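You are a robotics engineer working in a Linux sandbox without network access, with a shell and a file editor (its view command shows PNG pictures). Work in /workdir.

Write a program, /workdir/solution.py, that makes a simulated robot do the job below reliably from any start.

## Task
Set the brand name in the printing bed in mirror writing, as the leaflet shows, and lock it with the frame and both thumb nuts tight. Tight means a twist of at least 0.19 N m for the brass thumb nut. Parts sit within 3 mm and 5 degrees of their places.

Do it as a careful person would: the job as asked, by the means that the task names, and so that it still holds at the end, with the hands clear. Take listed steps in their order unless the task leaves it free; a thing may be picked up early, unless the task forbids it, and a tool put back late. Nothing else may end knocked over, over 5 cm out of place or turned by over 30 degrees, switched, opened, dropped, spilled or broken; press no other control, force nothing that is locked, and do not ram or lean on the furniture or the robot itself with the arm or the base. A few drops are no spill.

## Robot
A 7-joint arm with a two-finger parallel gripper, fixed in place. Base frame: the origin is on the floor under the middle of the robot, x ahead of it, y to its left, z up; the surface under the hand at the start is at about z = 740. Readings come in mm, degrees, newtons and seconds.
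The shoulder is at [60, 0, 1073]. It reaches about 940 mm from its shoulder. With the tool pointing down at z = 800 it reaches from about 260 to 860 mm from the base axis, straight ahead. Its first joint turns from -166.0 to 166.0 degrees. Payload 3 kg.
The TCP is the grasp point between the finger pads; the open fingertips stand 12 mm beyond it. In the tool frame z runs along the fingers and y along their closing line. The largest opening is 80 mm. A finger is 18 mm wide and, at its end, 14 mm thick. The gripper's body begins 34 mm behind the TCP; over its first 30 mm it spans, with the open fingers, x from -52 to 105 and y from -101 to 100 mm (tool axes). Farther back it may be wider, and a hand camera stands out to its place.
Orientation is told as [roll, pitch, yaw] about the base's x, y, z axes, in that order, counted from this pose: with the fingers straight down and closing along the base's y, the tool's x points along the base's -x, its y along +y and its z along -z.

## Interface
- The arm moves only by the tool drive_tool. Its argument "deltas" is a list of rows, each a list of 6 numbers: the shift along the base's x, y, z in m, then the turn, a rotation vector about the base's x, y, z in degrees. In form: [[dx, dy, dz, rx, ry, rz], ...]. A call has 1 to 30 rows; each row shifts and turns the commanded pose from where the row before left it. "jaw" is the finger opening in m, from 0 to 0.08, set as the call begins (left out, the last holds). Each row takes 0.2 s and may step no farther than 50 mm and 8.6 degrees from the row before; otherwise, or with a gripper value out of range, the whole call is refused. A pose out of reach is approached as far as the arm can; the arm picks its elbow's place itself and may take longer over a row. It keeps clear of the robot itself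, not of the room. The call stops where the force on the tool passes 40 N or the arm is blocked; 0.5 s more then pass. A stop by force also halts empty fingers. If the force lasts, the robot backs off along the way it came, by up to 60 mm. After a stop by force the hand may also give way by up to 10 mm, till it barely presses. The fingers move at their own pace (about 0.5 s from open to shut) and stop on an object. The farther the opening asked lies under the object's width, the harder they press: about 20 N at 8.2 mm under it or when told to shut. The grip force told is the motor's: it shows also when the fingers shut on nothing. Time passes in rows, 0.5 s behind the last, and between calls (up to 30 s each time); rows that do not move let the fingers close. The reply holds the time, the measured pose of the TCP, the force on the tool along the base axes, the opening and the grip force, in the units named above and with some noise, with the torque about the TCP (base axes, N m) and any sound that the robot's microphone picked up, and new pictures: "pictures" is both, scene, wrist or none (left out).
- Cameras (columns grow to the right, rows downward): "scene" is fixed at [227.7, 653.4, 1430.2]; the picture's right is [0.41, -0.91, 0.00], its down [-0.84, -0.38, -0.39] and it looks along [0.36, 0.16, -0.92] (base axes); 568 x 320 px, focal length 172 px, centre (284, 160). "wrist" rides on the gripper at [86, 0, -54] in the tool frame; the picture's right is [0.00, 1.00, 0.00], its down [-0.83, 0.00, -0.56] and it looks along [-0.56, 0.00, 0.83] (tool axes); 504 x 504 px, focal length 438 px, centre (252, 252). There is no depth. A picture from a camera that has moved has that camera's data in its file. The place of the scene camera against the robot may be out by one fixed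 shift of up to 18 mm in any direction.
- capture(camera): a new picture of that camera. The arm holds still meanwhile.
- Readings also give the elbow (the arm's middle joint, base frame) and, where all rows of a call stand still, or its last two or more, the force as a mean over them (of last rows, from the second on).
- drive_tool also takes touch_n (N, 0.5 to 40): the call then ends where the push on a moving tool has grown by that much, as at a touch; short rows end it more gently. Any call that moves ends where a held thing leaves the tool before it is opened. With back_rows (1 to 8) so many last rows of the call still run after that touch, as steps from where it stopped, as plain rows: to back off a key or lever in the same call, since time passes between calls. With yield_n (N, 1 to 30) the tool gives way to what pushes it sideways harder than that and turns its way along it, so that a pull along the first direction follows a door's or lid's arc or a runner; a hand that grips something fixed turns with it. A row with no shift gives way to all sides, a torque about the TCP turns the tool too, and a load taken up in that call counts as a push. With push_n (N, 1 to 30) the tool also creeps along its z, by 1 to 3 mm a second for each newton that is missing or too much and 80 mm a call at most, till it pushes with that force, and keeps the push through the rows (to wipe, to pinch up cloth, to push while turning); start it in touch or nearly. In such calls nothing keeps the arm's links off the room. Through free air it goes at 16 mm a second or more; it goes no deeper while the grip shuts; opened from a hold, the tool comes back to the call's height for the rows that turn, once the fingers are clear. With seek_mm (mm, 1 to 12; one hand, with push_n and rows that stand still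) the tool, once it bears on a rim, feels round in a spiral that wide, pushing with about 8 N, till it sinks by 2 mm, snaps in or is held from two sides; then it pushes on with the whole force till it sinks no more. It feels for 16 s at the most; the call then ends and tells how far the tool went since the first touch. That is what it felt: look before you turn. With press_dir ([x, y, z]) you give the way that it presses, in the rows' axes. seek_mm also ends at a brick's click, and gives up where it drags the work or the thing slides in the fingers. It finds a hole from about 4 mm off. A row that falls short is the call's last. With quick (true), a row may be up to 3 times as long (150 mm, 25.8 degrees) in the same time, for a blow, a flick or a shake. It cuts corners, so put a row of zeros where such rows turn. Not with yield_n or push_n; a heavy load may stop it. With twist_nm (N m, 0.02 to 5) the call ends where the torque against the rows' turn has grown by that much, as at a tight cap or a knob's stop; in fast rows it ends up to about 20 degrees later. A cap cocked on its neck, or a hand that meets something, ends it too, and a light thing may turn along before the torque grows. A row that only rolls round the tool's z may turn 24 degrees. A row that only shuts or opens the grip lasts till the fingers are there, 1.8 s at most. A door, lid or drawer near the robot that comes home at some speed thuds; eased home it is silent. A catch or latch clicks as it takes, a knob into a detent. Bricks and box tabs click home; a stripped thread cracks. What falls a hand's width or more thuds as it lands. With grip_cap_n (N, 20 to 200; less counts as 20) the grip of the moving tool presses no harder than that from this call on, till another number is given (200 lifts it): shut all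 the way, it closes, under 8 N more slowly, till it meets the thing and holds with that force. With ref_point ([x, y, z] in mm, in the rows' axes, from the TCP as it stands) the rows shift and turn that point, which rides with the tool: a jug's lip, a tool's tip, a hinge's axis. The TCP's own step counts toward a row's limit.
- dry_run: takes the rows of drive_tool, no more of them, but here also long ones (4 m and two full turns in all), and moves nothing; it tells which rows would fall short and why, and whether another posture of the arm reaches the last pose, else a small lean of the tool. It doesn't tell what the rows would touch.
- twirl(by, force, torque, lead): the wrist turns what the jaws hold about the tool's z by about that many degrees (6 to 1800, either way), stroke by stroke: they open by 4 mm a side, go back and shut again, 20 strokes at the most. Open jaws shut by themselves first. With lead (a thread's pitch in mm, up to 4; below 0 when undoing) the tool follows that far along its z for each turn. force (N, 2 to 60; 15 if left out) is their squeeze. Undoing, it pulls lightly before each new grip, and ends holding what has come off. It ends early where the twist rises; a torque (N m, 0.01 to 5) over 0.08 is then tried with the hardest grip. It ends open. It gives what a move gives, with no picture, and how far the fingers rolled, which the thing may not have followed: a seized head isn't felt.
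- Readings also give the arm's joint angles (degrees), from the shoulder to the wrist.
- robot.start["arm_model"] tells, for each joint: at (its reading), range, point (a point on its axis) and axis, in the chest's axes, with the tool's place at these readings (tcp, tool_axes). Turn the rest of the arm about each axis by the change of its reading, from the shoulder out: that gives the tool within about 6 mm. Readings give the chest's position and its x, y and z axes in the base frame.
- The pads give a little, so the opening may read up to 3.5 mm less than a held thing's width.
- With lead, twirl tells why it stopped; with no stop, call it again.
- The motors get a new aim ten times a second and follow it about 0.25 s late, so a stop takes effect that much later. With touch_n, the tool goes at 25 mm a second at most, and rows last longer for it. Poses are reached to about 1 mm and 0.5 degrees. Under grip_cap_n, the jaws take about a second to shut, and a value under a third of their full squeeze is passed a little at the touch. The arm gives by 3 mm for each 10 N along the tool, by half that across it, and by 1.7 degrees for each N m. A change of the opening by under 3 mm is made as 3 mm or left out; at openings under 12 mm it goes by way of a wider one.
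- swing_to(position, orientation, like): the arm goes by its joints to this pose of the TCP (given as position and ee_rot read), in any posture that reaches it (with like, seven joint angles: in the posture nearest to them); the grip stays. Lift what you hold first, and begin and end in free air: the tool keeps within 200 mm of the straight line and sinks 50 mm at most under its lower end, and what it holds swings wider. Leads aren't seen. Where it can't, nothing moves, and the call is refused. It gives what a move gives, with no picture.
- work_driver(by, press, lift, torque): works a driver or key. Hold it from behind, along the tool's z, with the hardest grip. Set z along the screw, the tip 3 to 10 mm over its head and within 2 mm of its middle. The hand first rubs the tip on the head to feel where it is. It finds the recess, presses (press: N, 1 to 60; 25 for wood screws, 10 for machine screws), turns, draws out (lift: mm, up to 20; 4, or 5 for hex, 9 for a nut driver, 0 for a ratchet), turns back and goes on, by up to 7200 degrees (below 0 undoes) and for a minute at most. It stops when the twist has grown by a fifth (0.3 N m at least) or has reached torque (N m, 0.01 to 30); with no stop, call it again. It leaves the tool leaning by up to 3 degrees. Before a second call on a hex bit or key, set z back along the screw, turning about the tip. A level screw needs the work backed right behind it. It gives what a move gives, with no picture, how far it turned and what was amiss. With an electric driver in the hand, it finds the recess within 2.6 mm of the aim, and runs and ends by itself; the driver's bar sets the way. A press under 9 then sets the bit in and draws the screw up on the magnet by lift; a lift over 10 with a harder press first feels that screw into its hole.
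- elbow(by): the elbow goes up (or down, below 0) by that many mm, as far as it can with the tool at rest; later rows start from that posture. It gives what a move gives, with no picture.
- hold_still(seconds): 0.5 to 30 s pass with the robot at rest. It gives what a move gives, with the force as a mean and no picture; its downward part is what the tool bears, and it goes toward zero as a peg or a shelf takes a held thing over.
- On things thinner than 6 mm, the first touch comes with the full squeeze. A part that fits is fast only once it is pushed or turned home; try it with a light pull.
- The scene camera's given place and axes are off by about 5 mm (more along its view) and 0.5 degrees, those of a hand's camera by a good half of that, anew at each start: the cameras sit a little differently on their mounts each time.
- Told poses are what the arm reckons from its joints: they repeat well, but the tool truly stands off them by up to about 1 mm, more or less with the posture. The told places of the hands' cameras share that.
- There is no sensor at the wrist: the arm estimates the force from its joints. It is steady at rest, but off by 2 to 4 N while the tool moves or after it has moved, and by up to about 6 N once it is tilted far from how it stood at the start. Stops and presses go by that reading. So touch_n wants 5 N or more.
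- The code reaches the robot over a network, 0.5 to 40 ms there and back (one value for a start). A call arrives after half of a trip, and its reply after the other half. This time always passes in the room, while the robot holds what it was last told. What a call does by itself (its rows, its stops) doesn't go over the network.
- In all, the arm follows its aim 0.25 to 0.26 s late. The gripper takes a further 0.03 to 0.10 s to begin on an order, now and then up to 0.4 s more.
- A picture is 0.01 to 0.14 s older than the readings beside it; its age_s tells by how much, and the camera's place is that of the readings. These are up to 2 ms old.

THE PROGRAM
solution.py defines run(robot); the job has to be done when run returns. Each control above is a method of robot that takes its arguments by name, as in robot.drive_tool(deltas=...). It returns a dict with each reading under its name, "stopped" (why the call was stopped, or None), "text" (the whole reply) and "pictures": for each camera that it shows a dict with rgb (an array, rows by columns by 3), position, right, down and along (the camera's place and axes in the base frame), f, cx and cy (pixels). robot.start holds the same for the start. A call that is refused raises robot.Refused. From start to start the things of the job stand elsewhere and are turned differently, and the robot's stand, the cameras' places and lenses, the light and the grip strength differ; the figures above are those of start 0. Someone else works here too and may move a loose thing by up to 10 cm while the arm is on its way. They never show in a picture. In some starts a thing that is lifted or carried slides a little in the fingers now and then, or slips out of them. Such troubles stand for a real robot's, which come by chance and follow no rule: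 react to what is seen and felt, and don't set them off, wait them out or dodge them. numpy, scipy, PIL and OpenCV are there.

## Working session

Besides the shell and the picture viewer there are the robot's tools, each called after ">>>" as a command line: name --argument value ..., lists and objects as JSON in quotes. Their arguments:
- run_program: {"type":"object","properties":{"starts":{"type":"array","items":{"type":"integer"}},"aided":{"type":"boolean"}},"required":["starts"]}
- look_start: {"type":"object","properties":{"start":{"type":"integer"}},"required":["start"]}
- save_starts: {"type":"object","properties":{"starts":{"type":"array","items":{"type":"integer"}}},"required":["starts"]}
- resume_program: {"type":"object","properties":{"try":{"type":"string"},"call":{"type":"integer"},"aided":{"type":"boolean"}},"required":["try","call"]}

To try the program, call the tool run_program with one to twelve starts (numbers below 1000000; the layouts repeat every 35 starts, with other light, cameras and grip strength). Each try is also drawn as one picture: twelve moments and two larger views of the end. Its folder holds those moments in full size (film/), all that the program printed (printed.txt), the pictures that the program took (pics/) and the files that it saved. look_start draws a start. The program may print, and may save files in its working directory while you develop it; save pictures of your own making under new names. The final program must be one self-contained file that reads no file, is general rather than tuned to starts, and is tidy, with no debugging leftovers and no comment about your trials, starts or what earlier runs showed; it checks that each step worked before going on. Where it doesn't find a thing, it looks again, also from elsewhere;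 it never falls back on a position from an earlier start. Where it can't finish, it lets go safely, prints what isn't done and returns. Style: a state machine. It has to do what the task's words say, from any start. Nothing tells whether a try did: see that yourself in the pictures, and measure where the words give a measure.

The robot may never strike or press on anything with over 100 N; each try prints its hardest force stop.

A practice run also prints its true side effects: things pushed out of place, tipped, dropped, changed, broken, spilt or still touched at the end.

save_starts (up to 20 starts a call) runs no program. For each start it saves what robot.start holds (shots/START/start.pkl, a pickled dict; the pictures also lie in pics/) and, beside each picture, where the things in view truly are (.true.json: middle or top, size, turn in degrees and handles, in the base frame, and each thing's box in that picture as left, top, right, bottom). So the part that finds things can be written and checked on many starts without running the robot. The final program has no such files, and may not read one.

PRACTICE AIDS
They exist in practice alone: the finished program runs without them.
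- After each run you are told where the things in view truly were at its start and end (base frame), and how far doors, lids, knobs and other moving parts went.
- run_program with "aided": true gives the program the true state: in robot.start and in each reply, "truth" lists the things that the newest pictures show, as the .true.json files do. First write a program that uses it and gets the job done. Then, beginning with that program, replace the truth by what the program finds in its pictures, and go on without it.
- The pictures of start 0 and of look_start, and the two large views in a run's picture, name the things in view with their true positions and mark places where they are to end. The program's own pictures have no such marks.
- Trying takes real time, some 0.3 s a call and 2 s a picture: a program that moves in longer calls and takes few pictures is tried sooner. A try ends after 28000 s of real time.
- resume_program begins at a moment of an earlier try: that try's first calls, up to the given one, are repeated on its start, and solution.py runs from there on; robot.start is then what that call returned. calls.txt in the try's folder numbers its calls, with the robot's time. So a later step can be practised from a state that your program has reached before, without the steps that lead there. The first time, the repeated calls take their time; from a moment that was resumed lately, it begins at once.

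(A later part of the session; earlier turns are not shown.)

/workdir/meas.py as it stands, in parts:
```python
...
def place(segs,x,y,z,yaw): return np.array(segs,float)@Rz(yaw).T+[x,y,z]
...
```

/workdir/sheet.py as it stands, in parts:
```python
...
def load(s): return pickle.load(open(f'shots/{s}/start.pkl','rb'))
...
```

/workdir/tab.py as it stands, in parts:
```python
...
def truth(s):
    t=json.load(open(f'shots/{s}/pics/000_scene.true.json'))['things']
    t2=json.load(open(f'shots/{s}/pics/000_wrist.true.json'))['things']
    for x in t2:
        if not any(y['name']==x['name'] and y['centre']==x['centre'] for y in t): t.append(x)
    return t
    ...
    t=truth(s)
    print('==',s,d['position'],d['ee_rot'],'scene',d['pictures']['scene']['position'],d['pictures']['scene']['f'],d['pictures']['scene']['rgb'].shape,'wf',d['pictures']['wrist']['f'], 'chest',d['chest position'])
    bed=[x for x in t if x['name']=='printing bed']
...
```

View /workdir/v/a.png

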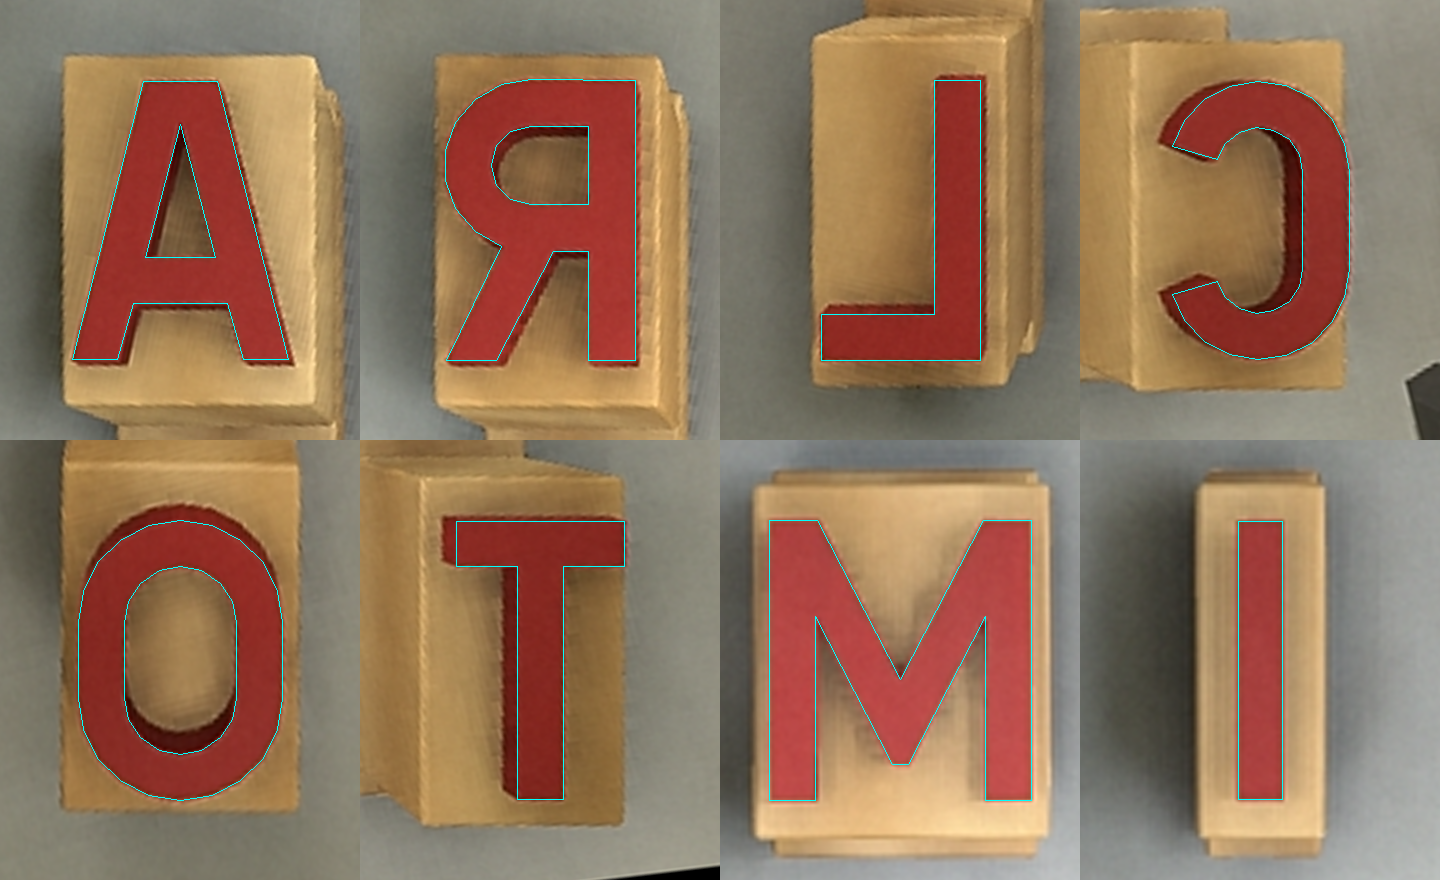

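```bash
cd /workdir; df -h . | tail -1; mkdir -p src; cat > src/p1_shapes.py <<'E'
"""Sets the brand name in the printing bed in mirror writing and locks it with frame and nuts.

Lengths are in mm, angles in degrees, and a pose is a 4 x 4 matrix in the base frame.

The hand frame lies in the TCP. Its z points from the fingers up to the wrist, its y along the
closing line and its x away from the wrist camera. The frame of a part lies in the middle of its
underside. The bed's y points away from its yellow strip, and a letter's y to the letter's head.
"""
import enum
import itertools
from collections import Counter, namedtuple

import cv2
import numpy as np
from numpy.linalg import inv, norm
from scipy.spatial.transform import Rotation


# ---------------------------------------------------------------------------------------------
# Geometry
# ---------------------------------------------------------------------------------------------

def pose(x=0.0, y=0.0, z=0.0, yaw=0.0, pitch=0.0, roll=0.0):
    matrix = np.eye(4)
    matrix[:3, :3] = Rotation.from_euler("xyz", [roll, pitch, yaw], degrees=True).as_matrix()
    matrix[:3, 3] = x, y, z
    return matrix


def nudge(step):
    """The pose of a small shift (three numbers) and turn (three more)."""
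    matrix = np.eye(4)
    matrix[:3, :3] = Rotation.from_rotvec(step[3:6], degrees=True).as_matrix()
    matrix[:3, 3] = step[:3]
    return matrix


def apply(matrix, points):
    return np.asarray(points, float) @ matrix[:3, :3].T + matrix[:3, 3]


def raised(matrix, by):
    return pose(z=by) @ matrix


def wrap(angle):
    return (angle + 180.0) % 360.0 - 180.0


def yaw_of(matrix):
    return np.degrees(np.arctan2(matrix[1, 0], matrix[0, 0]))


def tilt_of(matrix):
    return np.degrees(np.arccos(np.clip(matrix[2, 2], -1.0, 1.0)))


def turn_between(first, second):
    return Rotation.from_matrix(second[:3, :3] @ first[:3, :3].T).as_rotvec(degrees=True)


def apart(first, second):
    """The level distance between two poses."""
    return norm(first[:2, 3] - second[:2, 3])


def rectangle(half_x, half_y, x=0.0, y=0.0):
    return [(x - half_x, y - half_y), (x + half_x, y - half_y),
            (x + half_x, y + half_y), (x - half_x, y + half_y)]


def arc(x, y, radius, first, last, count):
    angles = np.radians(np.linspace(first, last, count))
    return list(zip(x + radius * np.cos(angles), y + radius * np.sin(angles)))


def circle(radius, x=0.0, count=24):
    return arc(x, 0.0, radius, 0, 360, count + 1)[:-1]


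def mirrored(right_half):
    return right_half + [(-x, y) for x, y in reversed(right_half) if x]


def box(half_x, half_y, bottom, top, x=0.0, y=0.0):
    return np.array([(x - half_x, y - half_y, bottom), (x + half_x, y + half_y, top)])


def corners(boxes):
    return np.array([corner for low_high in boxes for corner in itertools.product(*low_high.T)])


def hidden_by(boxes, points, eye):
    """Which points the boxes hide from the eye."""
    hidden = np.zeros(len(points), bool)
    rays = eye - points + 1e-9
    for low, high in boxes:
        ends = np.stack([low + 0.1 - points, high - 0.1 - points]) / rays
        enter, leave = ends.min(0).max(1), ends.max(0).min(1)
        hidden |= (enter < leave) & (leave > 0)
    return hidden


# ---------------------------------------------------------------------------------------------
# The parts of the kit
# ---------------------------------------------------------------------------------------------

BRAND = "MARLICOT"              # in the leaflet's order, from the bed's +x end on
SYMMETRIC = "IO"                # these read the same when turned half round
WIDTH = dict(M=30.0, A=25.8, R=22.9, L=20.0, I=12.6, C=21.9, O=24.4, T=21.0)
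FOOT_LENGTH, FOOT_TOP = 44.0, 10.5
BODY_LENGTH, BODY_TOP, GLYPH_TOP = 36.0, 29.2, 32.0

BED_LENGTH, BED_WIDTH, BED_UNDERSIDE, BED_TOP = 304.0, 72.0, 2.5, 22.0
POCKET_LENGTH, POCKET_WIDTH, POCKET_FLOOR = 182.4, 45.6, 12.0
STRIP_LENGTH, STRIP_WIDTH = 80.0, 6.0
STUD_X, STUD_TOP, THREAD_PITCH = 130.0, 38.0, 1.0

FRAME_LENGTH, FRAME_WIDTH, FRAME_THICKNESS = 292.0, 56.0, 5.0
WINDOW_LENGTH, WINDOW_WIDTH, HOLE_RADIUS = 184.4, 38.6, 3.7
FRAME_SEAT = POCKET_FLOOR + FOOT_TOP

NUT_RADIUS, NUT_HEIGHT = 12.5, 14.0
NUT_SEAT = FRAME_SEAT + FRAME_THICKNESS

LEAFLET_WIDTH, LEAFLET_LENGTH, LEAFLET_LEAN, LEAFLET_DEPTH = 420.0, 301.0, 30.0, 195.0

# The mirrored letters as seen from above; outlines run anticlockwise and holes clockwise.
GLYPHS = dict(
    M=[mirrored([(0.85, -10.4), (8.5, 4.4), (8.5, -14), (13.05, -14), (13.05, 14), (8.25, 14),
                 (0, -1.9)])],
    A=[mirrored([(4.7, -8.3), (6.3, -14), (10.9, -14), (3.7, 14)]),
       [(0, 9.6), (3.55, -3.7), (-3.55, -3.7)]],
    R=[[(4.85, -14), (9.5, -14), (9.5, 14)] + arc(-0.9, 5.5, 8.55, 90, 250, 9)
       + [(-9.3, -14), (-4.3, -14), (1.4, -3.05), (4.85, -3.05)],
       [(4.85, 9.4), (4.85, 1.6)] + arc(-0.9, 5.5, 3.9, 270, 90, 7)],
    L=[[(-8, -14), (8, -14), (8, 14), (3.4, 14), (3.4, -9.4), (-8, -9.4)]],
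    I=[rectangle(2.3, 14)],
    C=[arc(-0.15, -4.9, 9.05, -164, 0, 10) + arc(-0.15, 4.9, 9.05, 0, 164, 10)
       + arc(-0.15, 4.9, 4.4, 164, 0, 8) + arc(-0.15, -4.9, 4.4, 0, -164, 8)],
    O=[arc(0, 3.8, 10.2, 0, 180, 11) + arc(0, -3.8, 10.2, 180, 360, 11),
       arc(0, -3.8, 5.6, 360, 180, 9) + arc(0, 3.8, 5.6, 180, 0, 9)],
    T=[mirrored([(2.3, -14), (2.3, 9.4), (8.5, 9.4), (8.5, 14)])],
)

# The step in colour that is met on crossing an edge outward.
ANY = np.zeros(3)
BRIGHTER = np.array([1.0, 1.0, 1.0]) / np.sqrt(3)
LESS_RED = np.array([-1.0, 2.0, -1.0]) / np.sqrt(6)
LESS_YELLOW = np.array([-1.0, -1.0, 2.0]) / np.sqrt(6)
LESS_WARM = np.array([-1.0, 0.0, 1.0]) / np.sqrt(2)


class Prism:
    """An upright prism, told by the edges that a camera sees of it.

    The colour steps are those of its top edge where the wall under it is hidden (rim) or seen
    (crease), of the lower edge of a seen wall (base) and of its upright outline (side). An edge
    with the step None is not used.
    """

    def __init__(self, outline, bottom, top, spacing, rim=None, crease=None, base=None, side=None):
        self.outline = np.array(outline, float)
        self.bottom, self.top, self.spacing = bottom, top, spacing
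        self.rim, self.crease, self.base, self.side = rim, crease, base, side
        runs = np.roll(self.outline, -1, 0) - self.outline
        lengths = norm(runs, axis=1)
        self.normals = np.c_[runs[:, 1], -runs[:, 0]] / lengths[:, None]
        counts = np.maximum(1, (lengths / spacing).astype(int))
        self.wall = np.repeat(np.arange(len(runs)), counts)
        shares = np.concatenate([(np.arange(count) + 0.5) / count for count in counts])
        self.points = self.outline[self.wall] + runs[self.wall] * shares[:, None]

    def edges(self, eye):
        """Rows of point, direction and colour step; outward is to the direction's right."""
        offset = ((eye[:2] - self.outline) * self.normals).sum(1)
        normals = self.normals[self.wall]
        directions = np.c_[-normals[:, 1], normals[:, 0], np.zeros(len(normals))]
        seen = offset[self.wall] > 0
        reach = norm(np.c_[self.points, np.full(len(seen), self.top)] - eye, axis=1)
        plain = offset[self.wall] * (self.top - self.bottom) / reach ** 2 > 0.006
        rows = [np.empty((0, 9))]
        for step, chosen, z in ((self.rim, ~seen, self.top), (self.crease, plain, self.top),
                                (self.base, seen if self.crease is None else plain, self.bottom)):
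            if step is not None:
                rows.append(np.c_[self.points, np.full(len(seen), z), directions,
                                  np.tile(step, (len(seen), 1))][chosen])
        if self.side is not None:
            heights = np.arange(self.bottom + 1.0, self.top - 0.5, self.spacing)
            for corner, before, after in zip(self.outline, np.roll(offset, 1) > 0, offset > 0):
                if before != after:
                    rows.append([[*corner, z, 0, 0, 1 if before else -1, *self.side]
                                 for z in heights])
        return np.vstack(rows)


class Shape:
    """Prisms that give a thing's edges, and boxes that give its bulk."""

    def __init__(self, prisms, boxes, screens=()):
        self.prisms, self.boxes, self.screens = prisms, boxes, screens

    def edges(self, eye):
        rows = np.vstack([prism.edges(eye) for prism in self.prisms])
        return rows[~hidden_by(self.screens, rows[:, :3], eye)]


def glyph_prisms(letter):
    return [Prism(loop, BODY_TOP, GLYPH_TOP, 0.7, rim=LESS_RED, base=LESS_RED)
            for loop in GLYPHS[letter]]


def block_shape(letter):
    half = WIDTH[letter] / 2
    wood = dict(spacing=1.0, rim=LESS_WARM, side=LESS_WARM)
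    foot, body = box(half, FOOT_LENGTH / 2, 0, FOOT_TOP), box(half, BODY_LENGTH / 2, 0, BODY_TOP)
    return Shape([Prism(rectangle(half, FOOT_LENGTH / 2), 0, FOOT_TOP, base=LESS_WARM, **wood),
                  Prism(rectangle(half, BODY_LENGTH / 2), FOOT_TOP, BODY_TOP, **wood),
                  *glyph_prisms(letter)],
                 [foot, box(half, BODY_LENGTH / 2, 0, GLYPH_TOP)], [foot, body])


def bed_shape(screens=()):
    half_x, half_y = BED_LENGTH / 2, BED_WIDTH / 2
    pocket = rectangle(POCKET_LENGTH / 2, POCKET_WIDTH / 2)[::-1]
    strip = rectangle(STRIP_LENGTH / 2, STRIP_WIDTH / 2, y=STRIP_WIDTH / 2 - half_y)
    rail = (BED_WIDTH - POCKET_WIDTH) / 4
    end = (BED_LENGTH - POCKET_LENGTH) / 4
    walls = [box(half_x, rail, 0, BED_TOP, y=side * (half_y - rail)) for side in (-1, 1)]
    walls += [box(end, half_y, 0, BED_TOP, x=side * (half_x - end)) for side in (-1, 1)]
    studs = [box(4, 4, 0, STUD_TOP, x=side * STUD_X) for side in (-1, 1)]
    return Shape([Prism(rectangle(half_x, half_y), BED_UNDERSIDE, BED_TOP, 2.5,
                        rim=BRIGHTER, crease=-BRIGHTER),
                  Prism(pocket, POCKET_FLOOR, BED_TOP, 2.5, crease=-BRIGHTER, base=BRIGHTER),
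                  Prism(strip, BED_TOP, BED_TOP, 1.5, rim=LESS_YELLOW, base=LESS_YELLOW)],
                 [box(half_x, half_y, 0, BED_TOP), *studs], [*walls, *screens])


def frame_shape():
    half_x, half_y = FRAME_LENGTH / 2, FRAME_WIDTH / 2
    window = rectangle(WINDOW_LENGTH / 2, WINDOW_WIDTH / 2)[::-1]
    holes = [circle(HOLE_RADIUS, side * STUD_X, 16)[::-1] for side in (-1, 1)]
    return Shape([Prism(loop, 0, FRAME_THICKNESS, 2.0, rim=ANY, crease=ANY, base=ANY)
                  for loop in (rectangle(half_x, half_y), window)]
                 + [Prism(loop, 0, FRAME_THICKNESS, 0.7, rim=-BRIGHTER) for loop in holes],
                 [box(half_x, half_y, 0, FRAME_THICKNESS)])


def leaflet_shape():
    """The printed sheet, in a frame whose y runs up the sheet from its lower edge."""
    sheet = rectangle(LEAFLET_WIDTH / 2, LEAFLET_LENGTH / 2, y=LEAFLET_LENGTH / 2)
    return Shape([Prism(sheet, 0, 0, 5.0, rim=-BRIGHTER, base=-BRIGHTER)],
                 [box(LEAFLET_WIDTH / 2, LEAFLET_LENGTH / 2, -3, 0, y=LEAFLET_LENGTH / 2)])


NUTS = ("first nut", "second nut")
BED, LEAFLET = bed_shape(), leaflet_shape()
NUT = Shape([Prism(circle(NUT_RADIUS, count=36), 0, NUT_HEIGHT, 1.0,
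                   rim=ANY, crease=ANY, base=LESS_WARM, side=LESS_WARM)],
            [box(NUT_RADIUS, NUT_RADIUS, 0, NUT_HEIGHT)])
SHAPES = {**{letter: block_shape(letter) for letter in BRAND}, "frame": frame_shape(),
          **{nut: NUT for nut in NUTS}}
FACES = {letter: Shape(glyph_prisms(letter), []) for letter in BRAND}


E
cat > src/p2_vision.py <<'E'
# ---------------------------------------------------------------------------------------------
# Pictures and fitting shapes to them
# ---------------------------------------------------------------------------------------------

FINGER_TIP, FINGER_HALF_WIDTH, FINGER_THICKNESS = 12.0, 9.0, 14.0

Fit = namedtuple("Fit", "pose matched shown")   # shares of the edges: matched, and in view


def hand_pose(reading):
    return pose(*reading["position"], *reading["ee_rot"][::-1])


def finger_boxes(opening, margin=0.0):
    """Each finger as its slim end and two steps of its thicker root."""
    steps = ((FINGER_THICKNESS, -FINGER_TIP, 8.0), (20.0, 8.0, 20.0), (27.0, 20.0, 34.0))
    return [box(FINGER_HALF_WIDTH + margin, thickness / 2 + margin, bottom, top,
                y=side * (opening + thickness) / 2)
            for side in (-1, 1) for thickness, bottom, top in steps]


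class Camera:
    """The wrist camera; its mount is its pose in the hand frame."""

    def __init__(self, reading):
        picture = reading["pictures"]["wrist"]
        eye = np.eye(4)
        axes = np.array([picture["right"], picture["down"], picture["along"]], float).T
        eye[:3, :3] = Rotation.from_matrix(axes).as_matrix()
        eye[:3, 3] = picture["position"]
        self.told_mount = self.mount = inv(hand_pose(reading)) @ eye
        self.focal = picture["f"]
        self.centre = np.array([picture["cx"], picture["cy"]]) - 0.5

    def project(self, points):
        return self.focal * points[..., :2] / np.maximum(points[..., 2:], 1.0) + self.centre


class View:
    """A wrist picture with the hand's pose, and which of its pixels the hand leaves open."""

    def __init__(self, reading, camera, held_corners=None):
        self.camera = camera
        self.hand = hand_pose(reading)
        self.rgb = cv2.GaussianBlur(reading["pictures"]["wrist"]["rgb"].astype(np.float32),
                                    (0, 0), 0.7)
        self.past_fingers = np.zeros(self.rgb.shape[:2], np.uint8)
        self.past_fingers[3:-3, 3:-3] = 1
        for finger in finger_boxes(reading["grip_width"], margin=2.0):
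            self.cover(self.past_fingers, corners([finger + [[0, 0, -2], [0, 0, 0]]]))
        self.open = self.past_fingers.copy()
        if held_corners is not None:
            self.cover(self.open, held_corners)

    def cover(self, mask, points_in_hand):
        pixels = self.camera.project(apply(inv(self.camera.mount), points_in_hand))
        cv2.fillConvexPoly(mask, cv2.convexHull(np.round(pixels).astype(np.int32)), 0)

    @property
    def eye(self):
        return self.hand @ self.camera.mount

    def project(self, points):
        return self.camera.project(apply(inv(self.eye), points))

    def cast(self, pixels, z):
        """Where the rays of these pixels meet the level z."""
        flat = (np.asarray(pixels, float) - self.camera.centre) / self.camera.focal
        rays = np.concatenate([flat, np.ones_like(flat[..., :1])], -1) @ self.eye[:3, :3].T
        return self.eye[:3, 3] + rays * (z - self.eye[2, 3]) / np.minimum(rays[..., 2:], -0.05)

    def shows(self, points):
        return sample(self.open, self.project(points), cv2.INTER_NEAREST) > 0


def sample(image, pixels, how=cv2.INTER_LINEAR):
    """The image's values at these pixels; zero outside of it."""
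    flat = np.asarray(pixels, np.float32).reshape(-1, 2)
    padded = np.zeros((len(flat) // 1024 + 1, 1024, 2), np.float32)
    padded.reshape(-1, 2)[:len(flat)] = np.clip(flat, -10, 10000)
    values = cv2.remap(image, padded, None, how).reshape(-1, *image.shape[2:])
    return values[:len(flat)].reshape(*np.shape(pixels)[:-1], *image.shape[2:])


def projected_edges(view, shape, in_camera, mask):
    """The shape's edges that are in view: points, pixels, outward normals and colour steps."""
    rows = shape.edges(inv(in_camera)[:3, 3])
    pixels = view.camera.project(apply(in_camera, rows[:, :3]))
    ahead = view.camera.project(apply(in_camera, rows[:, :3] + 0.1 * rows[:, 3:6])) - pixels
    normals = np.c_[-ahead[:, 1], ahead[:, 0]] / (norm(ahead, axis=1)[:, None] + 1e-9)
    shown = sample(mask, pixels, cv2.INTER_NEAREST) > 0
    return (rows[shown, :3], pixels[shown], normals[shown], rows[shown, 6:],
            shown.sum() / max(len(rows), 1))


def edge_strengths(view, pixels, normals, steps, offsets):
    """How plainly the picture shows each edge's colour step at these offsets along its normal."""
    along = np.c_[-normals[:, 1], normals[:, 0]]
    line = pixels[:, None] + offsets[None, :, None] * normals[:, None]
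    change = sum(side * sample(view.rgb, line + (0.6 * side * normals + k * along)[:, None])
                 for side in (-1, 1) for k in (-1.2, 0, 1.2)) / 3.6
    return np.where(steps.any(1)[:, None], (change * steps[:, None]).sum(-1), norm(change, axis=-1))


def match_edges(view, shape, in_camera, radius, mask):
    """Seeks each edge point within the radius: points, found pixels, normals, and the counts."""
    points, pixels, normals, steps, shown = projected_edges(view, shape, in_camera, mask)
    offsets = np.arange(-radius - 0.5, radius + 0.75, 0.5)
    strength = edge_strengths(view, pixels, normals, steps, offsets)
    before, here, after = strength[:, :-2], strength[:, 1:-1], strength[:, 2:]
    merit = np.where((here >= before) & (here > after) & (here > 2.5), np.sqrt(np.abs(here)), 0)
    best = np.argmax(merit * np.exp(-(offsets[1:-1] / radius) ** 2), 1)
    each = np.arange(len(best)), best
    found = merit[each] > 0
    bend = np.minimum(before[each] - 2 * here[each] + after[each], -1e-6)
    offset = offsets[1:-1][best] + 0.25 * (before[each] - after[each]) / bend
    targets = pixels + normals * offset[:, None]
    return points[found], targets[found], normals[found], len(points), shown


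def align(views, shape, placing, spread, radii, held=False, start=None):
    """Adjusts the numbers that placing(numbers, view) turns into the shape's pose in the camera.

    spread is how far each number may be expected from zero. Gives the numbers, the share of the
    edges in view that the pictures bear out, and the largest share of edges in any view.
    """
    spread = np.asarray(spread, float)
    numbers = np.zeros(len(spread)) if start is None else np.array(start, float)
    free = np.flatnonzero(spread)

    def misses(values):
        return np.concatenate([
            ((view.camera.project(apply(placing(values, view), points)) - targets) * normals).sum(1)
            for view, (points, targets, normals, _, _) in zip(views, matches)])

    for radius in radii:
        matches = [match_edges(view, shape, placing(numbers, view), radius,
                               view.past_fingers if held else view.open) for view in views]
        miss = misses(numbers)
        slopes = np.array([(misses(numbers + 0.01 * unit) - miss) / 0.01
                           for unit in np.eye(len(spread))[free]]).T
        step = np.zeros(len(free))
        for scale in (radius / 2, radius / 3, radius / 4, radius / 5, radius / 5):
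            weights = 0.3 / (1 + ((miss + slopes @ step) / scale) ** 2)
            step = -np.linalg.solve(
                slopes.T @ (slopes * weights[:, None]) + np.diag(spread[free] ** -2),
                slopes.T @ (weights * miss) + numbers[free] / spread[free] ** 2)
        numbers[free] += step
    sought = sum(match[3] for match in matches)
    matched = (np.abs(misses(numbers)) < 1.0).sum() / max(sought, 1)
    return numbers, matched, max(match[4] for match in matches)


def fit(views, shape, guess, spread, radii=(8, 5, 3, 2, 2)):
    """Refines a thing's pose; spread is the doubt about its shift and turn, in its own axes."""
    numbers, matched, shown = align(
        views, shape, lambda step, view: inv(view.eye) @ guess @ nudge(step), spread, radii)
    return Fit(guess @ nudge(numbers), matched, shown)


def fit_held(view, shape, guess, spread, radii):
    """Refines the pose of a held thing in the hand frame."""
    in_camera = inv(view.camera.mount) @ guess
    numbers, matched, shown = align(
        [view], shape, lambda step, _: in_camera @ nudge(step), spread, radii, held=True)
    return Fit(guess @ nudge(numbers), matched, shown)


def calibrate(views, bed, height_spread):
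    """Refines the camera's mount together with the bed's pose, from views of several sides."""
    camera = views[0].camera
    change = inv(camera.told_mount) @ camera.mount
    start = np.r_[np.zeros(6), change[:3, 3], turn_between(np.eye(4), change)]

    def placing(numbers, view):
        return inv(view.hand @ camera.told_mount @ nudge(numbers[6:])) @ bed @ nudge(numbers[:6])

    spread = (6, 6, height_spread, 0, 0, 2, 3, 3, 5, 0.3, 0.3, 0.3)
    numbers, matched, shown = align(views, BED, placing, spread, (12, 8, 5, 3, 2, 2), start=start)
    camera.mount = camera.told_mount @ nudge(numbers[6:])
    return Fit(bed @ nudge(numbers[:6]), matched, shown)


def edge_score(views, shape, guess, slack):
    """How well the pictures show the shape's edges within slack pixels of a rough pose."""
    scores = [[0.0] * 20]
    for view in views:
        _, pixels, normals, steps, _ = projected_edges(view, shape, inv(view.eye) @ guess, view.open)
        strength = edge_strengths(view, pixels, normals, steps, np.arange(-slack, slack + 0.5))
        scores.append(np.clip(strength.max(1) / 10.0, 0, 1))
    return np.concatenate(scores).mean()


def blobs(mask, least):
    """The pixels of each connected patch of the mask that has at least so many."""
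    count, labels, stats, _ = cv2.connectedComponentsWithStats(mask.astype(np.uint8))
    return [np.argwhere(labels == k)[:, ::-1] for k in range(1, count) if stats[k, 4] >= least]


E
cat > src/p3_find.py <<'E'
# ---------------------------------------------------------------------------------------------
# Finding things
# ---------------------------------------------------------------------------------------------

def find_bed(view, table):
    """The bed, found by its yellow strip, or None."""
    red, green, blue = view.rgb.transpose(2, 0, 1)
    yellow = (green - blue > 0.35 * green + 15) & (green > 0.75 * red) & (green < 1.15 * red)
    fits = []
    for pixels in blobs(yellow & (view.open > 0), 60):
        points = view.cast(pixels, table + BED_TOP)[:, :2].astype(np.float32)
        (x, y), sides, angle = cv2.minAreaRect(points)
        if abs(max(sides) - STRIP_LENGTH) > 15 or min(sides) > 25:
            continue
        for turn in (0, 180):
            strip = pose(x, y, table, angle + turn + (90 if sides[0] < sides[1] else 0))
            guess = strip @ pose(y=BED_WIDTH / 2 + min(sides) / 2 - STRIP_WIDTH)
            fits.append(fit([view], BED, guess, (8, 8, 4, 0, 0, 3), (12, 8, 5, 3, 2, 2)))
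    fits = [found for found in fits if found.matched > 0.6 and found.shown > 0.5]
    return max(fits, key=lambda found: found.matched).pose if fits else None


def find_leaflet(view, bed):
    """The leaflet's sheet, which leans back somewhere behind the bed, or None."""
    def sheet(x, y, yaw):
        return bed @ pose(x, y, 4.0, yaw, roll=90.0 - LEAFLET_LEAN)

    def score(place):
        return edge_score([view], LEAFLET, sheet(*place), 4)

    rows = sorted(itertools.product([0], range(150, 360, 7), range(-20, 21, 2)), key=score)
    places = sorted(((x, y, yaw) for _, y, yaw in rows[-6:] for x in range(-180, 181, 8)),
                    key=lambda place: score((place[0], place[1] + place[0] * np.tan(
                        np.radians(place[2])), place[2])))
    fits = [fit([view], LEAFLET, sheet(x, y + x * np.tan(np.radians(yaw)), yaw),
                (10, 3, 10, 0.5, 3, 2), (10, 6, 4, 2, 2)) for x, y, yaw in places[-5:]]
    best = max(fits, key=lambda found: found.matched)
    return best.pose if best.matched > 0.55 else None


E
cat > src/p4_arm.py <<'E'
# ---------------------------------------------------------------------------------------------
# The arm
# ---------------------------------------------------------------------------------------------

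class Arm:
    """Drives the hand through poses, and keeps track of the pose that was commanded last."""

    ROWS_PER_CALL = 30

    def __init__(self, robot):
        self.robot = robot
        self.reading = robot.start
        self.aim = self.hand
        model = robot.start["arm_model"]
        joints, tcp = np.array(model["point"]), np.array(model["tcp"])
        self.shoulder = joints[1] + robot.start["chest position"]
        self.span = norm(joints[3] - joints[1]) + norm(joints[5] - joints[3])
        self.tool_length = abs((tcp - joints[5]) @ model["axis"][6])
        self.wrist_offset = np.sqrt(norm(tcp - joints[5]) ** 2 - self.tool_length ** 2)
        self.roll_middle, self.roll_range = np.mean(model["range"][6]), np.ptp(model["range"][6])

    @property
    def hand(self):
        return hand_pose(self.reading)

    @property
    def opening(self):
        return self.reading["grip_width"]

    def bearing(self, point):
        return np.degrees(np.arctan2(point[1] - self.shoulder[1], point[0] - self.shoulder[0]))

    def spare_reach(self, hand):
        """How much farther the arm could stretch at this pose."""
        x, y, z = apply(inv(hand), self.shoulder)
        return self.span - np.hypot(np.hypot(x, y) - self.wrist_offset, z - self.tool_length)

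    def spare_roll(self, hand):
        """How much farther the last joint could turn at this pose, with the elbow up."""
        x, y, _ = -apply(inv(hand), self.shoulder)
        return self.roll_range / 2 - abs(wrap(np.degrees(np.arctan2(y, x)) - self.roll_middle))

    def reaches(self, hand, spare=3.0):
        return self.spare_reach(hand) > spare and self.spare_roll(hand) > 10.0

    def line(self, start, goal, step=40.0, turn_step=7.5):
        """Poses from start to goal, turning the way round that the last joint allows."""
        yaws, leans = [], []
        for end in (start, goal):
            middle = self.bearing(end[:3, 3]) - self.roll_middle
            yaws.append(middle + wrap(yaw_of(end) - middle))
            leans.append(pose(yaw=-yaws[-1]) @ end)
        shift, turn, lean = goal[:3, 3] - start[:3, 3], yaws[1] - yaws[0], turn_between(*leans)
        count = int(max(norm(shift) / step, np.hypot(turn, norm(lean)) / turn_step)) + 1
        poses = []
        for share in np.arange(1, count + 1) / count:
            here = pose(yaw=yaws[0] + share * turn) @ nudge([0, 0, 0, *(share * lean)]) @ leans[0]
            here[:3, 3] = start[:3, 3] + share * shift
            poses.append(here)
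        return poses

    def follow(self, poses, picture=False, **options):
        """Drives through the poses; gives whether the hand got to the last one unstopped."""
        poses = list(poses)
        if picture:
            poses += poses[-1:]
        while poses:
            batch, poses = poses[:self.ROWS_PER_CALL], poses[self.ROWS_PER_CALL:]
            way = [self.aim] + batch
            rows = [[*((second[:3, 3] - first[:3, 3]) / 1000), *turn_between(first, second)]
                    for first, second in zip(way, batch)]
            if picture and not poses:
                options["pictures"] = "wrist"
            self.reading = self.robot.drive_tool(deltas=np.array(rows).tolist(), **options)
            hand = self.hand
            astray = (norm(hand[:3, 3] - batch[-1][:3, 3]) > 4.0
                      or norm(turn_between(hand, batch[-1])) > 2.5)
            if self.reading["stopped"] or astray:
                self.aim = hand
                return False
            self.aim = batch[-1]
        return True

    def move(self, goal, step=40.0, **options):
        return self.follow(self.line(self.aim, goal, step), **options)

    def feel(self, goal, force=6.0):
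        """Moves slowly toward the goal; gives whether something was touched on the way."""
        return not self.move(goal, step=2.0, touch_n=force)

    def set_jaw(self, opening, **options):
        self.follow([self.aim], jaw=opening / 1000, **options)


E
cat > build.sh <<'E'
#!/bin/bash
cd /workdir; cat src/p*.py > main.py
if [ "$1" = clean ]; then cp main.py solution.py; else cat main.py dbg/log.py ${1:+dbg/$1.py} > solution.py; fi
python3 -m py_compile solution.py
E
chmod +x build.sh; mkdir -p dbg; cat > dbg/log.py <<'E'


import pickle as _pickle, time as _time, traceback as _tb
class _Logged:
    def __init__(s,robot):
        s._r=robot; s.start=robot.start; s.Refused=robot.Refused; s.log=[('start',{},s._strip(robot.start))]
    def _strip(s,r):
        r=dict(r); r['pictures']={k:{**v,'rgb':None} for k,v in r.get('pictures',{}).items()}; return r
    def __getattr__(s,name):
        def call(**kw):
            r=getattr(s._r,name)(**kw); s.log.append((name,kw,s._strip(r))); return r
        return call
_run=globals().get('run')
def run(robot):
    global ROBOT
    ROBOT=r=_Logged(robot); t=_time.time()
    try: (globals().get('experiment') or _run)(r)
    finally:
        _pickle.dump(r.log,open('log.pkl','wb')); print('real',round(_time.time()-t),'cpu',round(_time.process_time()),'calls',len(r.log))
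E
./build.sh; cat > t_bed.py <<'E'
from main import *
import pickle,time
from tab import truth
for s in range(35):
    d=pickle.load(open(f'shots/{s}/start.pkl','rb')); cam=Camera(d); v=View(d,cam); t=time.time()
    b=find_bed(v,740.)
    T=[x for x in truth(s) if x['name']=='printing bed']
    if b is not None: f=fit([v],BED,b,(8,8,4,0,0,3),(2,))
    print(s,None if b is None else (b[:3,3].round(1),round(yaw_of(b),1),round(f.matched,2),round(f.shown,2)),T[0]['centre'] if T else '',round(time.time()-t,2))
E
python3 t_bed.py | sed 's/np.float64//g'
```

```text
/dev/vda        252G  1.6G   80G   2% /
0 (array([354. , 502.8, 740.9]), (-45.0), (0.96), (1.0)) [359.0, 501.0, 759.0] 0.05
1 (array([355.9, 574.8, 740.8]), (-44.7), (0.82), (0.9))  0.05
2 (array([361.7, 499. , 737.4]), (-44.6), (0.96), (0.93)) [359.0, 501.0, 759.0] 0.04
3 None [288.0, 571.0, 759.0] 0.0
4 (array([361.3, 501.2, 736.7]), (-44.8), (0.89), (0.96)) [359.0, 501.0, 759.0] 0.04
5 (array([397.3, 540.2, 736.1]), (-45.4), (0.98), (0.89))  0.05
6 (array([609.4, 248. , 740.5]), (-89.9), (0.96), (0.84))  0.04
7 (array([506.6, 101. , 741.7]), (-90.0), (0.86), (0.68)) [508.0, 100.0, 759.0] 0.03
8 (array([397.6, 534.5, 740.3]), (-45.4), (0.85), (0.53)) [394.0, 536.0, 759.0] 0.03
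9 (array([296.3, 555.7, 740.1]), (-0.2), (0.73), (0.87)) [300.0, 558.0, 759.0] 0.04
10 None  0.0
11 (array([392.5, 464.8, 746.7]), (-45.1), (0.91), (1.0)) [394.0, 465.0, 759.0] 0.04
12 None [359.0, 430.0, 759.0] 0.0
13 (array([396.4, 466.1, 735.5]), (-45.1), (0.95), (0.93)) [395.0, 465.0, 759.0] 0.04
14 (array([327. , 533. , 738.4]), (-44.3), (0.95), (0.69)) [324.0, 536.0, 759.0] 0.04
15 None [430.0, 501.0, 759.0] 0.0
16 (array([357.7, 428.8, 734.1]), (-45.1), (0.9), (0.89))  0.04
17 None  0.0
18 (array([428.6, 570.5, 740.8]), (-45.1), (0.98), (0.79)) [430.0, 571.0, 759.0] 0.04
19 None  0.0
20 None [253.0, 465.0, 759.0] 0.0
21 None [324.0, 536.0, 759.0] 0.0
22 None  0.0
23 (array([505.8, 194.8, 741.9]), (-90.1), (0.97), (0.99)) [508.0, 200.0, 759.0] 0.04
24 (array([610.4, 149.5, 745.7]), (-90.0), (0.97), (1.0)) [608.0, 150.0, 759.0] 0.04
25 None  0.0
26 None  0.0
27 None  0.0
28 None [359.0, 501.0, 759.0] 0.0
29 None  0.0
30 (array([323.8, 536. , 738.9]), (-45.5), (0.88), (0.74)) [324.0, 536.0, 759.0] 0.04
31 None [394.0, 536.0, 759.0] 0.0
32 (array([394.2, 533.3, 744.8]), (-45.2), (0.99), (1.0)) [394.0, 536.0, 759.0] 0.04
33 None [359.0, 501.0, 759.0] 0.0
34 (array([290.9, 426.8, 744.3]), (-45.1), (0.86), (1.0)) [288.0, 430.0, 759.0] 0.04
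```

```bash
cd /workdir; ls; cat build.sh; wc -l src/*.py dbg/*.py
```

```text
__pycache__
base.py
blocks11.pkl
build.sh
cal11.pkl
dbg
main.py
meas.py
meas2.py
meas3.py
meas4.py
meas5.py
pics
runs
sh.py
sheet.py
shots
solution.py
src
start0
t_bed.py
tab.py
v
#!/bin/bash
cd /workdir; cat src/p*.py > main.py
if [ "$1" = clean ]; then cp main.py solution.py; else cat main.py dbg/log.py ${1:+dbg/$1.py} > solution.py; fi
python3 -m py_compile solution.py
  265 src/p1_shapes.py
  199 src/p2_vision.py
   40 src/p3_find.py
   94 src/p4_arm.py
   19 dbg/log.py
  617 total
```

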